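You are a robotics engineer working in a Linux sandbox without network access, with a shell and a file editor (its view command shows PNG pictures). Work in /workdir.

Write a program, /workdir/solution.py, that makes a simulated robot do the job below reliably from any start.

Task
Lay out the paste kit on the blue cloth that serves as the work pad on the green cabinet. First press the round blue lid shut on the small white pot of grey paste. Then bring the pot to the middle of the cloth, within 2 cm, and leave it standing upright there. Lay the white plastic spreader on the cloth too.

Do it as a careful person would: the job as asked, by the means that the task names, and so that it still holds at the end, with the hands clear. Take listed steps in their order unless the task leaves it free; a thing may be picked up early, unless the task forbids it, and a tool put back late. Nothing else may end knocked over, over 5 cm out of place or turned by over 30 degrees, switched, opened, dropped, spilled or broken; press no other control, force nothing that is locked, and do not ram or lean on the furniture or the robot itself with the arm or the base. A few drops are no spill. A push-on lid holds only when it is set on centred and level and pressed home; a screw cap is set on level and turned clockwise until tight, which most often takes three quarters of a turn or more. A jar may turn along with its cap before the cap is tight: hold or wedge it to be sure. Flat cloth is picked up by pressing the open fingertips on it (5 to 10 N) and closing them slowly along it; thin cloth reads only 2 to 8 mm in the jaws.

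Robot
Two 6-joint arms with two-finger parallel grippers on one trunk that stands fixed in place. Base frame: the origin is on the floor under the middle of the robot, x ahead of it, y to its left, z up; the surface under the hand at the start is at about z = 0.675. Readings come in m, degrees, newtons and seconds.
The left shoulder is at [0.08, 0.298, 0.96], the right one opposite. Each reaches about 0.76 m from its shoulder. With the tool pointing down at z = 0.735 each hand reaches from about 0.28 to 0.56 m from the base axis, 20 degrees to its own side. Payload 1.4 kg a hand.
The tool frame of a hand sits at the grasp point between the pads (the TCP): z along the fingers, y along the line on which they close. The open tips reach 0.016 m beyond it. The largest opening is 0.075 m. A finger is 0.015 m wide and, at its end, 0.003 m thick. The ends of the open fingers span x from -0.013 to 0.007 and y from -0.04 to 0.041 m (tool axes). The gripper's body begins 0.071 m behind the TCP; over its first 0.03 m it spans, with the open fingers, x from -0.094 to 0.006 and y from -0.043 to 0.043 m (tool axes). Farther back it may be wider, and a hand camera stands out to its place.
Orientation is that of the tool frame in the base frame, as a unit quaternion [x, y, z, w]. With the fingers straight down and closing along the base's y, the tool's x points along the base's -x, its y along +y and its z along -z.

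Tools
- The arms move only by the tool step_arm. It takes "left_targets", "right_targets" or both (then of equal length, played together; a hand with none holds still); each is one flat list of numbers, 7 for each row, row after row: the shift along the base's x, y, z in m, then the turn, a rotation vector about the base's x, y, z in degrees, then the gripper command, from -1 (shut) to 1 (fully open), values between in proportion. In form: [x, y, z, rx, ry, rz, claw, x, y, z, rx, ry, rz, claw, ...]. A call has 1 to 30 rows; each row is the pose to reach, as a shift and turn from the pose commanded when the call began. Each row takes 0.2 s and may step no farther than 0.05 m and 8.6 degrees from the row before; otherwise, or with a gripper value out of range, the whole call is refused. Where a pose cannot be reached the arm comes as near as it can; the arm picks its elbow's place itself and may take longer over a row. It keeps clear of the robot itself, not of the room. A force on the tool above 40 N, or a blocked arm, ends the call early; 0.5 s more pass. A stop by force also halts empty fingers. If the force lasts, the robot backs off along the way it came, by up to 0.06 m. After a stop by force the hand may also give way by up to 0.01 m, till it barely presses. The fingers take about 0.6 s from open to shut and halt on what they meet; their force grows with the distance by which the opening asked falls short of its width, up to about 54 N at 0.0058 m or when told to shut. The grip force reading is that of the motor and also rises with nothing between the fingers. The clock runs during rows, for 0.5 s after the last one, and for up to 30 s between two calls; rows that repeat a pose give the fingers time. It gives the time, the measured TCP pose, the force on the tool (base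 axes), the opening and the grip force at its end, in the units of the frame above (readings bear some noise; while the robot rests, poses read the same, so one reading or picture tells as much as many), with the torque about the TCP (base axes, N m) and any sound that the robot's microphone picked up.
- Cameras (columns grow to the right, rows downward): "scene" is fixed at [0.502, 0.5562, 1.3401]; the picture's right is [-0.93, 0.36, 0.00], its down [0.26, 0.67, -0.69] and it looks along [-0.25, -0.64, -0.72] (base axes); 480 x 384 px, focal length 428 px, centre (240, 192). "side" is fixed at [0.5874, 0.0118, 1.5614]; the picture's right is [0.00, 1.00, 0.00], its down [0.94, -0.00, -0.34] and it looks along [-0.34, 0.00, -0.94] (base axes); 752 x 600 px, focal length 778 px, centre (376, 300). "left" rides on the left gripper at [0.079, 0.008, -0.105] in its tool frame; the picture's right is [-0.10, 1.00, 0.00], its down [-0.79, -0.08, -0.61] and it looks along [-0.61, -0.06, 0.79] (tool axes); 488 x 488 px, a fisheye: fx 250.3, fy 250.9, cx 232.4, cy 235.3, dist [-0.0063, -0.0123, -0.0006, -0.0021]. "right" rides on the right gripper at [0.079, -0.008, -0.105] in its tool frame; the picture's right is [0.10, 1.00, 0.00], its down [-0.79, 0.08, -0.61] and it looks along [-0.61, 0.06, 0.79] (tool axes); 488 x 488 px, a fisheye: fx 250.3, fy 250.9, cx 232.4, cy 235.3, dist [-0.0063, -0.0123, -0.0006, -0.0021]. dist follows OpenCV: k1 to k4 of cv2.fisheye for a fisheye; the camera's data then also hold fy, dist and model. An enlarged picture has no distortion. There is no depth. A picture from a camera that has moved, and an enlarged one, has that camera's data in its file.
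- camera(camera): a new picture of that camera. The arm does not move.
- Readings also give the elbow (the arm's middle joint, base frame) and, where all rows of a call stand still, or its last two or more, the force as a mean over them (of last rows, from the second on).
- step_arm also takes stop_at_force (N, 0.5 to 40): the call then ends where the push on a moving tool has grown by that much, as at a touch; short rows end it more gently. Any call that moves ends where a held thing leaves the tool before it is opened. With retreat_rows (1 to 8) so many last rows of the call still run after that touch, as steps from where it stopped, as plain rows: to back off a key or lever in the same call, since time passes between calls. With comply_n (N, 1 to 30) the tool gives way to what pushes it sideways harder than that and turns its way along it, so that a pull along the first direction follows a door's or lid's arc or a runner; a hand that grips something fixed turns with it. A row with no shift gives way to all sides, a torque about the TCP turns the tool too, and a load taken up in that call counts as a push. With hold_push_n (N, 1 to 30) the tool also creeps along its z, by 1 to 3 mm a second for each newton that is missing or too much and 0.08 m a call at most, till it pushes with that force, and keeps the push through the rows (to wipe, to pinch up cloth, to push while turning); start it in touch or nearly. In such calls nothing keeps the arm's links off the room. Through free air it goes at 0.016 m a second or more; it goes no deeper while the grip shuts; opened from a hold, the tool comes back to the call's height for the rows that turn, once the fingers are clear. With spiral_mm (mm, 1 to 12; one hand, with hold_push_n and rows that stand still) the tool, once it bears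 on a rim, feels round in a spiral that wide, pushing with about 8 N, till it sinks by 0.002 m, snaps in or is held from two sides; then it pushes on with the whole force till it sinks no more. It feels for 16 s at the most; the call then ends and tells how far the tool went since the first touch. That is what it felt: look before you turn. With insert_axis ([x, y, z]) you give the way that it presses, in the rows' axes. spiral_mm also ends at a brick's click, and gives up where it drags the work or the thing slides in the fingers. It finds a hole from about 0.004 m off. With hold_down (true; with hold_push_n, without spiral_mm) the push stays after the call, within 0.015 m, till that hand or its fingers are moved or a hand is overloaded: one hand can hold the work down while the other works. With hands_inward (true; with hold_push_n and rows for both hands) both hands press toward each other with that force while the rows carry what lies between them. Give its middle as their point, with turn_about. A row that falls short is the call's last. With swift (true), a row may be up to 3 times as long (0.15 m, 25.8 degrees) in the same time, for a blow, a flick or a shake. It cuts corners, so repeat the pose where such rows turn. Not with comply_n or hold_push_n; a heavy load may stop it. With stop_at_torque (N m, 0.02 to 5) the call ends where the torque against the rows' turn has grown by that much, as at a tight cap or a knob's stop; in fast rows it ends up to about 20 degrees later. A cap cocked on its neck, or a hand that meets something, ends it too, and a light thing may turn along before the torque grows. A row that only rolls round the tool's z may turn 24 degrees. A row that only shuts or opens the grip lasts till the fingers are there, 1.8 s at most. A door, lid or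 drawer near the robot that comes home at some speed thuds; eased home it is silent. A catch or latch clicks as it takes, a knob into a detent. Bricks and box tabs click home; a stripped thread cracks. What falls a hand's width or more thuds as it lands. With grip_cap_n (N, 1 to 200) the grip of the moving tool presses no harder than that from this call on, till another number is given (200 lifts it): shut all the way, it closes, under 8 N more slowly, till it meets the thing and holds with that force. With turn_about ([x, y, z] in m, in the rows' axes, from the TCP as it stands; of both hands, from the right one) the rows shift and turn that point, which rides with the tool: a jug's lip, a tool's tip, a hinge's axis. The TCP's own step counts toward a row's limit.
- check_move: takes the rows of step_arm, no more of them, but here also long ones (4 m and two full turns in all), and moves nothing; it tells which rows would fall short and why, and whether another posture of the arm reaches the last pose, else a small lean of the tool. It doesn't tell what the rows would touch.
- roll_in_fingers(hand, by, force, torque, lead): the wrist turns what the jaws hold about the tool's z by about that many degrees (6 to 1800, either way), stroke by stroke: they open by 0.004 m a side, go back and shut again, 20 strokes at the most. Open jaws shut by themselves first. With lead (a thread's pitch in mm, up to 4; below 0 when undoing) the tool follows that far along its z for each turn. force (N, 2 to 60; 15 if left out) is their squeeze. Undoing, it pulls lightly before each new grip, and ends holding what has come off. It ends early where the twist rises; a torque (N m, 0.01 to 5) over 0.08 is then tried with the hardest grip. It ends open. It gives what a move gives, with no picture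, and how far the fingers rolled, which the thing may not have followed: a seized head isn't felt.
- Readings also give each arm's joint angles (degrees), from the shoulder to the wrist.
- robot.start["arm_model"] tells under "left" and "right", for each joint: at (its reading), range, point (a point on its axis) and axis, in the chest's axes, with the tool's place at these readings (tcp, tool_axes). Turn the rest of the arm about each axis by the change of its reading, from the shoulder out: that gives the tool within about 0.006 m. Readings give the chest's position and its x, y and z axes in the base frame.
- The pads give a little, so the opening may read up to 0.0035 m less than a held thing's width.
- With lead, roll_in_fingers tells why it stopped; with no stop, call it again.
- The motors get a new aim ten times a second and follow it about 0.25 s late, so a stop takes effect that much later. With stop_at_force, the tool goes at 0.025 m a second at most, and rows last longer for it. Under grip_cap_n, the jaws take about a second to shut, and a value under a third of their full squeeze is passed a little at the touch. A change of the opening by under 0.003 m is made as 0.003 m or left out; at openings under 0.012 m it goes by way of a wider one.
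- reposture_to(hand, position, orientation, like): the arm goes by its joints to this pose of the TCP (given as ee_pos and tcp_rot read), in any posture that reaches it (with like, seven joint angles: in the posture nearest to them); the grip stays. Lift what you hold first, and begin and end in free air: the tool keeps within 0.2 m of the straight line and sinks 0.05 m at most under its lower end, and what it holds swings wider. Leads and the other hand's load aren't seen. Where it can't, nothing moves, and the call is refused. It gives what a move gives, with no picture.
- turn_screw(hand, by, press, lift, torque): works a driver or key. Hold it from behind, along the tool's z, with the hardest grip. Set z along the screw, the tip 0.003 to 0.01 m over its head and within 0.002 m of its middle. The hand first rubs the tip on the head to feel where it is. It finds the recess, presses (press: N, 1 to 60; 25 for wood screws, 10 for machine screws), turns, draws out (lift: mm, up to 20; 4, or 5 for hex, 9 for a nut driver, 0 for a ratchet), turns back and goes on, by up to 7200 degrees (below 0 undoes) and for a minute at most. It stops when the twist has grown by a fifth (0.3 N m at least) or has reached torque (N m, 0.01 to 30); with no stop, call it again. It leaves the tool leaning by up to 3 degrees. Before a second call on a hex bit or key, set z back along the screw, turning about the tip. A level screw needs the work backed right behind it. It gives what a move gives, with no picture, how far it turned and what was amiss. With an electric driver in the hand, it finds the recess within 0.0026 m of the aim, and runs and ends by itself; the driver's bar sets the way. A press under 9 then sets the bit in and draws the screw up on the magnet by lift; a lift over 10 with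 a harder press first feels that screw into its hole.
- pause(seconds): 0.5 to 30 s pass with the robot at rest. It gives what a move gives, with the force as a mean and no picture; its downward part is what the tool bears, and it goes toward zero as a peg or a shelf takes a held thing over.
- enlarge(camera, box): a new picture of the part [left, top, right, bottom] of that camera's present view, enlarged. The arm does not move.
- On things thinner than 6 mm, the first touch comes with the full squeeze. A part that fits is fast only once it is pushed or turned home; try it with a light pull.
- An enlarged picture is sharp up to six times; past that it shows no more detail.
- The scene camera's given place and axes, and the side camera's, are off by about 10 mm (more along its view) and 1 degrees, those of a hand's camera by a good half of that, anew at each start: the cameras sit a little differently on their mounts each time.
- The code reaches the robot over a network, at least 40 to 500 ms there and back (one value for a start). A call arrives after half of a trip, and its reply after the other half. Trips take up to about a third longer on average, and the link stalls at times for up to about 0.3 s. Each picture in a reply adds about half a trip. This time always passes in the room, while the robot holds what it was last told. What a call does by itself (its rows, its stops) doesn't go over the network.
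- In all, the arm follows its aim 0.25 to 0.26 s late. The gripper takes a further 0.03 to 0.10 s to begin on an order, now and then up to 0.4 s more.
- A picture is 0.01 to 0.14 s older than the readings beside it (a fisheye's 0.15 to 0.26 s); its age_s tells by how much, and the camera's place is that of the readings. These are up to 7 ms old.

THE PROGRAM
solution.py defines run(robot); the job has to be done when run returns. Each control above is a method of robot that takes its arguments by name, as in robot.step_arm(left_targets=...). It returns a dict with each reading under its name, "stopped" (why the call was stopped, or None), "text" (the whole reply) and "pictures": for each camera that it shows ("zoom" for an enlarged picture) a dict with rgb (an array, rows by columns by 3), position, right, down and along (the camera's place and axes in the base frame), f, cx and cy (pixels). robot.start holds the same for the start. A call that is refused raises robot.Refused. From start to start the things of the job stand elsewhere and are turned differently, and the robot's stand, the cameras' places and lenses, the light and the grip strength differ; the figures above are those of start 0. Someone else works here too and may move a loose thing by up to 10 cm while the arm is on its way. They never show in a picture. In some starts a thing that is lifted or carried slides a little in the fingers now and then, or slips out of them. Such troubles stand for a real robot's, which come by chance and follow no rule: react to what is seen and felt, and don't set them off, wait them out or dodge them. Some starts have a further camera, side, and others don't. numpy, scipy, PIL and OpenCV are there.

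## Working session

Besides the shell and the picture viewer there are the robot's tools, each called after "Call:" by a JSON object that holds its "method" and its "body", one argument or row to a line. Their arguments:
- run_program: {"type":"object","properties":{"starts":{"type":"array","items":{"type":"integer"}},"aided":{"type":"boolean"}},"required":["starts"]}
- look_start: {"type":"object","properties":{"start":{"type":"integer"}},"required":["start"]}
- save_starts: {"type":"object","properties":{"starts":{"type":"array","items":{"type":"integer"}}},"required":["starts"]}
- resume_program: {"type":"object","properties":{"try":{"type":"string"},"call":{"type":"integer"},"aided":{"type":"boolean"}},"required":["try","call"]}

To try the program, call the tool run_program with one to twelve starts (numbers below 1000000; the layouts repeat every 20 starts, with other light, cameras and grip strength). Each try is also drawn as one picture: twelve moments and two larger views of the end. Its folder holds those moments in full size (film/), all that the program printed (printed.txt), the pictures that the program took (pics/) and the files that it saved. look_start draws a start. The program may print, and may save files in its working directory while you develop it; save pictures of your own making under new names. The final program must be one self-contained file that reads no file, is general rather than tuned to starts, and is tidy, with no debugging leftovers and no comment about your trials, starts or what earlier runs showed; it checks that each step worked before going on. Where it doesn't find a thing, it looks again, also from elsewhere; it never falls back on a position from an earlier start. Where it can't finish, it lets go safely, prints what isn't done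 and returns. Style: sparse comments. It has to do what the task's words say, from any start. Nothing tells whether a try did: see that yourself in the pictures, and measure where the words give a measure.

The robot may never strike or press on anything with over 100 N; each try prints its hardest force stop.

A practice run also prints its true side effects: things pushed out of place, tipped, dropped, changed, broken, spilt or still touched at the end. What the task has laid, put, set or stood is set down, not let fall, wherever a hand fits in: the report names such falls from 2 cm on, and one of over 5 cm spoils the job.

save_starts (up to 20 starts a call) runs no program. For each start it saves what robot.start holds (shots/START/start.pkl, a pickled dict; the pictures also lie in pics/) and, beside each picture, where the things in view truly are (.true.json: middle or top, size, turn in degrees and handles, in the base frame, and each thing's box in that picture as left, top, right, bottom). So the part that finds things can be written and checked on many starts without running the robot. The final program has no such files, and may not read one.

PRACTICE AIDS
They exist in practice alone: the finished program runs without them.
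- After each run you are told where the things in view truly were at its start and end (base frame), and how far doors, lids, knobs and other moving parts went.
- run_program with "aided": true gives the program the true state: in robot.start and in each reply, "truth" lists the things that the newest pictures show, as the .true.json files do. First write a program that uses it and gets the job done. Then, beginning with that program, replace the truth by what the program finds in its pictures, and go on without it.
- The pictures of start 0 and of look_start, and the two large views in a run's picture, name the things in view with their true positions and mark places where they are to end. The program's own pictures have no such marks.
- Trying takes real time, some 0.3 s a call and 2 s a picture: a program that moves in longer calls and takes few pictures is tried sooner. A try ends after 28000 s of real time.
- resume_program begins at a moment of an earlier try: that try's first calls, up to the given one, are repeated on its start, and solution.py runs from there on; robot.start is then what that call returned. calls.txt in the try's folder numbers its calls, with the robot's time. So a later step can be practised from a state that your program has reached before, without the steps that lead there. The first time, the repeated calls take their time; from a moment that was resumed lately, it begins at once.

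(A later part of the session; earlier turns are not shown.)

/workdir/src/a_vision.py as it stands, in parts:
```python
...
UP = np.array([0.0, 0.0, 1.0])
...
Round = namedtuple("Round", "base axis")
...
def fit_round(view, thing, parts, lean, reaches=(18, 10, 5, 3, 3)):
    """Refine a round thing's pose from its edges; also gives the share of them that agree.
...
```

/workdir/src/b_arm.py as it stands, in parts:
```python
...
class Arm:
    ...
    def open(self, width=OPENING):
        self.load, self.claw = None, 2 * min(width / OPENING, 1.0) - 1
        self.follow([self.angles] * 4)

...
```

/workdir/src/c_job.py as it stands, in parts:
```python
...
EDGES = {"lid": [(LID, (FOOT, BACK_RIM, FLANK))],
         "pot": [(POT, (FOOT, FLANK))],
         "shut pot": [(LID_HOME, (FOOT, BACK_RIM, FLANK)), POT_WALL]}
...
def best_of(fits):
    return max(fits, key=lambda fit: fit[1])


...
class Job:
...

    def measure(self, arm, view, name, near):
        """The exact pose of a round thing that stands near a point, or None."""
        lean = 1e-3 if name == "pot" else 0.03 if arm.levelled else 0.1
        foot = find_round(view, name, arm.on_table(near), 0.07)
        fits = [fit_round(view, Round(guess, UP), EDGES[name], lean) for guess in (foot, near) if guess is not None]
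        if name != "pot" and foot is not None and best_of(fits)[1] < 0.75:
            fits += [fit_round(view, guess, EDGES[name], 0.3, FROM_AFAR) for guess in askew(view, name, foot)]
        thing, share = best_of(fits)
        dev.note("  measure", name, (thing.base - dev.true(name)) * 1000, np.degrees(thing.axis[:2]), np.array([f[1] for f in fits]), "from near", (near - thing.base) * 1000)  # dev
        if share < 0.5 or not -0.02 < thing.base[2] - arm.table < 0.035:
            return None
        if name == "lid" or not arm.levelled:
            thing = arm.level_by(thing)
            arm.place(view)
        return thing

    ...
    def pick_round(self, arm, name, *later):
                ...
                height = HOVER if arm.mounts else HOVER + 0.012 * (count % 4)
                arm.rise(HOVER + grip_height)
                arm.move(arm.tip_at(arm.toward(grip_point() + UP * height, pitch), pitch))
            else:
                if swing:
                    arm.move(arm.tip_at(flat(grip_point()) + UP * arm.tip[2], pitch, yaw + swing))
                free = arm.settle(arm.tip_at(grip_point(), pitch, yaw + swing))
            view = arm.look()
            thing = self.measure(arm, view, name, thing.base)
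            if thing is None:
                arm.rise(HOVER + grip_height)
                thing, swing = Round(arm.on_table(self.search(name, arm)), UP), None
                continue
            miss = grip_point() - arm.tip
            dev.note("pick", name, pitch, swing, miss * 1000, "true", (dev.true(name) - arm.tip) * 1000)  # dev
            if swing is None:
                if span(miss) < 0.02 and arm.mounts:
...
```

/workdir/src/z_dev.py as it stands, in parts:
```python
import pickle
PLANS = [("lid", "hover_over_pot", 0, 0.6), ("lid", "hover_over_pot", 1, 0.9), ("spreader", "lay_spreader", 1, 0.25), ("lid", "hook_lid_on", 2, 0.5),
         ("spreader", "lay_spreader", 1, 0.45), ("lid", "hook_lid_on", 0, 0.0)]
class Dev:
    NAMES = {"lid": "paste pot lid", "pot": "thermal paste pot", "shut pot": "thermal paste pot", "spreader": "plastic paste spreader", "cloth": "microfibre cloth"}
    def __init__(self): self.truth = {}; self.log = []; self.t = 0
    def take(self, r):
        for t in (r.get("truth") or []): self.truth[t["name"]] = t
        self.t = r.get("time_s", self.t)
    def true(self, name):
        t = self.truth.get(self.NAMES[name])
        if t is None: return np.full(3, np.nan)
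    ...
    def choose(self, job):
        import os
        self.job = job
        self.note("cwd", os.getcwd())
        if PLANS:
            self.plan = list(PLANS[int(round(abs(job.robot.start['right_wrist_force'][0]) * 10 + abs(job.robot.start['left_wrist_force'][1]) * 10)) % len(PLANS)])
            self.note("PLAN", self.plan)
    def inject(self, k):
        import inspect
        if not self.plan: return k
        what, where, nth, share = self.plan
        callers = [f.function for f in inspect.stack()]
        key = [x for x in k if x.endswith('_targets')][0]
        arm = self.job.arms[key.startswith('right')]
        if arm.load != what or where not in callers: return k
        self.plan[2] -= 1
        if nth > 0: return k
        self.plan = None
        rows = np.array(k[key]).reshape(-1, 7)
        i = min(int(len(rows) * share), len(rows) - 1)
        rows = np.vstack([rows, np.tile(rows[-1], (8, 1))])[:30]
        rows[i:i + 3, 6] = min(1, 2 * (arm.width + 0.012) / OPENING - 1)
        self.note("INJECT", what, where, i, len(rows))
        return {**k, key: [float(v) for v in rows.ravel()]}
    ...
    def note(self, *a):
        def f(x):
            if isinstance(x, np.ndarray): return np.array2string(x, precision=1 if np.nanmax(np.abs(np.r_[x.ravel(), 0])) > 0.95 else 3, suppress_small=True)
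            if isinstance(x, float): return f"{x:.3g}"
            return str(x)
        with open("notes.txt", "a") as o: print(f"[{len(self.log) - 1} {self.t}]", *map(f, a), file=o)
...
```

```bash
cd /workdir; grep -A40 "INJECT" runs/015_start2/notes.txt | cut -c1-190; echo; sed -n '/search spreader/,$p' runs/015_start6/notes.txt | cut -c1-170 | head -40; grep -A6 INJECT runs/015_start0/notes.txt runs/015_start7/notes.txt | cut -c1-190
```

```text
[11 18.4] INJECT lid hover_over_pot 5 17
[12 24.4] TROUBLE the lid slipped out of the fingers
[17 32.7] survey 1 lid [ -23.5 -288.     4. ] 0.259 true [ -21. -279.  -10.]
[20 37.1]   tips [-5.3  0.4  1.9] 0.715
[20 37.1]   measure lid [ 2.2  1.5 -1.7] [ -9.3 -31.7] [0.1 0.  1.  1.  0.1 0.  1.  1.  1.  0.4 1.  0.  0.1 0.8 1.  1. ] from near [  6.8  15.5 -13.8]
[20 37.1] pick lid 15 None [ -8.4 -18.2 -50.6] true [ -7.3 -18.9 -36.9]
[22 39.4]   tips [-5.5  0.4  2.1] 0.634
[22 39.4]   measure lid [ 2.5  1.5 -1.6] [ -9.3 -31.6] [0.1 0.1 0.4 1.  0.  0.5 1.  1.  1.  0.8 1.  0.  0.2 1.  1.  1. ] from near [-0.247  0.04  -0.066]
[22 39.4] pick lid 15 None [  1.   -0.6 -46.9] true [  1.8  -1.3 -33.2]
[24 47.1]   settle 1 [ 0.  -0.3 -1.1] [0.367 0.13  0.15 ] lead [-0.022 -0.294  0.101 -0.115  0.073  0.027]
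[25 47.1]   measure lid [ 1.5  1.4 -2. ] [-2.1 -7.3] [0.348] from near [0.944 0.046 0.368]
[30 55.2] search lid [0.481 0.235 0.675] [0.472 0.218 0.688]
[32 58.9]   tips [-5.5  0.4  2.3] 0.645
[32 58.9]   measure lid [ 2.5  1.5 -2.3] [ -9.3 -31.7] [0.1 0.  1.  1.  0.2 0.  0.  1.  1.  0.3 1.  0.  0.  1.  1.  1. ] from near [  6.5  15.5 -13.3]
[32 58.9] pick lid 15 None [ -7.2 -16.9 -51. ] true [ -6.4 -17.6 -36.7]
[34 66.5]   settle 1 [ 3.4 -0.8  0.2] [ 0.029 -0.216  0.177] lead [-0.038 -0.614  0.725 -0.776  0.146 -0.05 ]
[35 67.7]   settle 2 [-1.   0.4 -1.5] [0.117 0.105 0.12 ] lead [-0.1 -0.8  1.2 -1.   0.1 -0.2]
[36 68.8]   settle 3 [-1.8  0.7 -0.2] [0.175 0.41  0.255] lead [-0.1 -0.9  1.1 -0.9  0.1 -0.2]
[37 70.0]   settle 4 [ 3.7 -1.   2.2] [-0.1   -0.835  0.004] lead [-0.1 -0.9  1.1 -1.2  0.  -0.4]
[38 71.2]   settle 5 [-0.7  0.9  1. ] [ 0.074  0.236 -0.188] lead [-0.1 -0.8  1.2 -0.9 -0.  -0.4]
[39 71.2]   measure lid [ 1.6  3.7 -2.6] [-1.3 -7.3] [0.37] from near [ 0.9 -2.1  0.4]
[41 73.4] search lid [0.479 0.229 0.672] [0.472 0.218 0.688]
[43 78.2]   tips [-5.6  0.3  2.4] 0.645
[43 78.2]   measure lid [ 3.1  3.2 -2.2] [ -9.2 -31.6] [0.1 0.  0.  1.  0.3 0.2 0.  1.  1.  0.3 1.  1.  0.  1.  1.  1. ] from near [  3.9   7.8 -13.4]
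[43 78.2] pick lid 15 None [ -3.5  -9.  -50.5] true [ -3.2 -11.4 -36.3]
[45 86.1]   settle 1 [1.7 0.1 1.1] [-0.133 -0.616  0.044] lead [-0.1 -0.8  1.1 -1.1 -0.1 -0.4]
[46 87.3]   settle 2 [-0.5 -0.7  1.4] [-0.086 -0.026 -0.05 ] lead [-0.12  -0.63   0.907 -0.767 -0.128 -0.342]
[47 88.4]   settle 3 [-1.2  1.3 -0.5] [-0.013  0.263  0.146] lead [-0.16  -0.487  0.808 -0.793 -0.09  -0.36 ]
[48 89.6]   settle 4 [ 2.5 -0.8 -0.7] [ 0.035 -0.642 -0.045] lead [-0.078 -0.501  0.753 -0.851 -0.057 -0.355]
[49 90.8]   settle 5 [-1.9  1.1 -0.3] [0.063 0.596 0.028] lead [-0.131 -0.551  0.752 -0.495 -0.141 -0.376]
[50 90.8]   measure lid [ 1.8  3.  -2. ] [-2.5 -8.6] [0.391] from near [ 1.3  0.2 -0.2]
[55 98.6] search lid [0.481 0.235 0.675] [0.472 0.218 0.688]
[57 102.4]   tips [-5.4  0.4  2.2] 0.716
[57 102.4]   measure lid [ 2.7  1.9 -2.3] [ -9.3 -31.7] [0.1 0.  0.  1.  0.3 0.  0.  1.  1.  0.4 1.  0.3 0.2 0.6 1.  1. ] from near [  6.3  15.1 -13.2]
[57 102.4] pick lid 15 None [ -7.8 -16.4 -51. ] true [ -7.1 -17.4 -36.7]
[59 110.1]   settle 1 [1.9 0.7 1.4] [ 0.133 -0.161  0.142] lead [-0.033 -0.702  0.921 -0.87   0.098 -0.001]
[60 111.2]   settle 2 [-0.824 -0.692 -0.705] [-0.086 -0.003 -0.017] lead [ 0.  -0.7  1.1 -1.   0.  -0. ]
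[61 111.2]   measure lid [ 1.3  1.8 -2.5] [-1.8 -7.9] [0.391] from near [1.3 0.1 0.2]
[66 119.2] search lid [0.481 0.234 0.675] [0.472 0.218 0.688]
[68 123.0]   tips [-5.6  0.3  2.5] 0.645
[68 123.0]   measure lid [ 2.6  1.9 -2.5] [ -9.3 -31.7] [0.1 0.  0.3 1.  0.3 0.1 1.  1.  1.  0.4 1.  0.  0.2 1.  1.  1. ] from near [  5.9  13.6 -13. ]

[44 82.7] search spreader [0.42  0.167 0.675] [0.418 0.17  0.675]
[46 88.9] spreader [-5.9 -7.3 12.7] 77.5 -101 [-10.9 -15.2 -71.7] [ -2.   -1.2 -82.3]
[48 94.7]   tips [ 2.2 -1.4 -1.6] 0.00916
[48 94.7] spreader [ 0.  -7.2 12.7] 76.7 -101 [  5.6  -0.4 -35.9] [ 0.3 -0.2 -1.2]
[50 100.0]   settle 1 [-0.281  0.186  0.319] [-0.186  0.188  0.241] lead [ 0.2 -0.1  0.6 -1.2  0.4  0.1]
[51 101.8]   lower 4.32 [ 0.8 -0.   5.5]
[52 103.4]   lower 0.319 [ 0.319 -0.014  0.719]
[53 105.0]   lower -3.68 [-0.1 -0.1 -3.5]
[54 106.6]   lower -7.68 [ 1.   0.4 -6.8]
[55 108.1]   lower -11.7 [ 0.8  0.2 -7.2]
[56 109.7]   lower -15.7 [ 0.9 -0.  -7.7]
[57 111.4]   eased [ 0.9 -0.  -6. ]
[58 114.8]   grip 0
[58 114.8] TROUBLE the fingers missed the spreader
[63 127.4] search spreader [0.446 0.223 0.675] [0.444 0.226 0.675]
[65 131.8] spreader [-4.9 -4.8 12.7] 82.8 -96 [ -8.3 -12.5 -68.8] [ -1.8  -1.6 -86.7]
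[67 137.6]   tips [ 2.6 -1.3 -1.9] 0.202
[67 137.6] spreader [ 1.5 -2.8 12.7] 82 -96 [  7.4   1.3 -34.4] [ 0.026 -0.204 -0.803]
[69 143.6]   settle 1 [-0.902  0.726  0.619] [-0.07   0.222  0.211] lead [ 0.2  0.1  0.6 -1.3  0.6  0.2]
[70 145.4]   lower 4.62 [-0.2  0.7  4.8]
[71 147.0]   lower 0.619 [-0.502  0.626  0.219]
[72 148.6]   lower -3.38 [-0.5  0.5 -3.4]
[73 150.2]   lower -7.38 [-0.4  0.8 -6.6]
[74 151.8]   lower -11.4 [-0.6  0.7 -8. ]
[75 153.4]   lower -15.4 [-0.2  0.9 -8.5]
[76 155.0]   eased [-0.   0.9 -7.3]
[77 158.2]   grip 0.009
[78 160.1] INJECT spreader lay_spreader 5 30
[79 167.2] TROUBLE the spreader slipped out of the fingers
[84 178.4] search spreader [0.463 0.174 0.675] [0.461 0.176 0.675]
[86 182.9] spreader [-5.  -6.7 12.7] 98.5 -80 [ -1.7 -16.1 -67.3] [ -2.2  -1.8 -64.1]
[88 187.7]   tips [ 2.4 -1.3 -1.3] 0.275
[88 187.7] spreader [-0.1 -5.  12.7] 97.6 -80 [  5.6   0.2 -33.4] [-0.244 -0.284 -0.789]
[90 193.7]   settle 1 [-2.9  0.1 -0.5] [0.351 0.461 0.262] lead [ 0.5 -0.7  1.9 -2.   0.3  0.6]
[91 195.1]   settle 2 [ 1.4  0.2 -0.6] [-0.136 -0.105 -0.051] lead [ 0.4 -0.6  1.8 -2.   0.2  0.4]
[92 196.9]   lower 3.42 [0.9 0.5 4.2]
[93 198.4]   lower -0.581 [ 0.548  0.35  -0.381]
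[94 200.1]   lower -4.58 [-0.2  0.7 -4.6]
[95 201.7]   lower -8.58 [-0.3  0.8 -6.4]
[96 203.3]   lower -12.6 [-0.4  0.8 -6.8]
runs/015_start0/notes.txt:[16 25.4] INJECT lid hook_lid_on 3 15
runs/015_start0/notes.txt-[17 29.7] hook swept [-0.797 -0.541  0.107] | true lid-pot [-6  2 17] tilt 17 0 pot [0.523, 0.227, 0.685]
runs/015_start0/notes.txt-[18 34.8] hook level 8.93 [ 3.  -1.6  6.6] | true lid-pot [-2  1 19] tilt 2 0 pot [0.531, 0.226, 0.685]
runs/015_start0/notes.txt-[20 36.2]   grasp [-6.7  1.  -2.5] [-0.614  0.329 -0.01 ] [0.261 0.935]
runs/015_start0/notes.txt-[20 36.2] seated? [-1.3  0.8 17.9] 0.875 [-1.1  0.4] | true lid-pot [-2  1 19] tilt 2 0 pot [0.531, 0.226, 0.685] False
runs/015_start0/notes.txt-[23 39.6]   grasp [-0.003 -0.008  0.012] [-0.197  0.035 -0.005] [1. 1.]
runs/015_start0/notes.txt-[23 39.6] follows? [-2.3  0.1  0. ] 0.125 | true lid-pot [-4  1 25] tilt 2 0 pot [0.532, 0.226, 0.685]
--
runs/015_start7/notes.txt:[18 25.0] INJECT lid hook_lid_on 11 30
runs/015_start7/notes.txt-[19 31.6] hook level 8.27 [ 2.6 -1.6 -1.4] | true lid-pot [ 0  1 16] tilt 4 1 pot [0.529, 0.171, 0.685]
runs/015_start7/notes.txt-[21 32.8]   grasp [-2.9  0.9 -0.3] [ 5.2 -1.7 -0.2] [0.859 0.859]
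runs/015_start7/notes.txt-[21 32.8] seated? [ 0.1  0.1 14.1] 0.896 [ 4.9 -1.5] | true lid-pot [ 0  1 15] tilt 5 0 pot [0.529, 0.171, 0.685] False
runs/015_start7/notes.txt-[22 34.6] press 9 False [-0.1 -0.1  9.8] | true lid-pot [ 0  0 14] tilt 3 0 pot [0.529, 0.171, 0.685]
runs/015_start7/notes.txt-[23 35.8]    !! ['heard: snap'] None
runs/015_start7/notes.txt-[23 35.8] press 12 True [-0.5 -0.7 12.9] | true lid-pot [ 0  0 13] tilt 1 0 pot [0.529, 0.171, 0.685]
```

```bash
cd /workdir && python3 - <<'EOF'
def sub(f,a,b):
    s=open(f).read(); assert s.count(a)==1,(a,s.count(a)); open(f,'w').write(s.replace(a,b))
A,B,C='src/a_vision.py','src/b_arm.py','src/c_job.py'
sub(C,"def measure(self, arm, view, name, near):","def measure(self, arm, view, name, near, axis=UP):")
sub(C,'''        fits = [fit_round(view, Round(guess, UP), EDGES[name], lean) for guess in (foot, near) if guess is not None]
        if name != "pot" and foot is not None and best_of(fits)[1] < 0.75:
''','''        foot = near if foot is None else foot
        fits = [fit_round(view, guess, EDGES[name], lean) for guess in (Round(foot, UP), Round(near, axis))]
        if name != "pot" and best_of(fits)[1] < 0.75:
''')
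sub(C,"thing = self.measure(arm, view, name, thing.base)","thing = self.measure(arm, view, name, *thing)")
Z='src/z_dev.py'
s=open(Z).read()
a=s.index("PLANS = ["); b=s.index("class Dev")
s=s[:a]+'''PLANS = {2: ("lid", "hover_over_pot", 0, 0.6), 3: ("lid", "hover_over_pot", 0, 0.75), 5: ("lid", "hover_over_pot", 0, 0.5), 8: ("lid", "hover_over_pot", 0, 0.6),
         9: ("lid", "hover_over_pot", 1, 0.9), 10: ("lid", "hover_over_pot", 0, 0.55), 14: ("lid", "hover_over_pot", 0, 0.7), 15: ("shut pot", "stand_pot", 0, 0.3),
         17: ("spreader", "lay_spreader", 1, 0.6), 19: ("lid", "hover_over_pot", 0, 0.5)}
'''+s[b:]
a=s.index("        if PLANS:"); b=s.index("    def inject")
s=s[:a]+'''        self.plan = list(PLANS.get(int(os.getcwd().split('start')[-1]), []))
        self.note("PLAN", self.plan)
'''+s[b:]
open(Z,'w').write(s)
EOF
python3 build.py dev
```

```text
1182 lines
```

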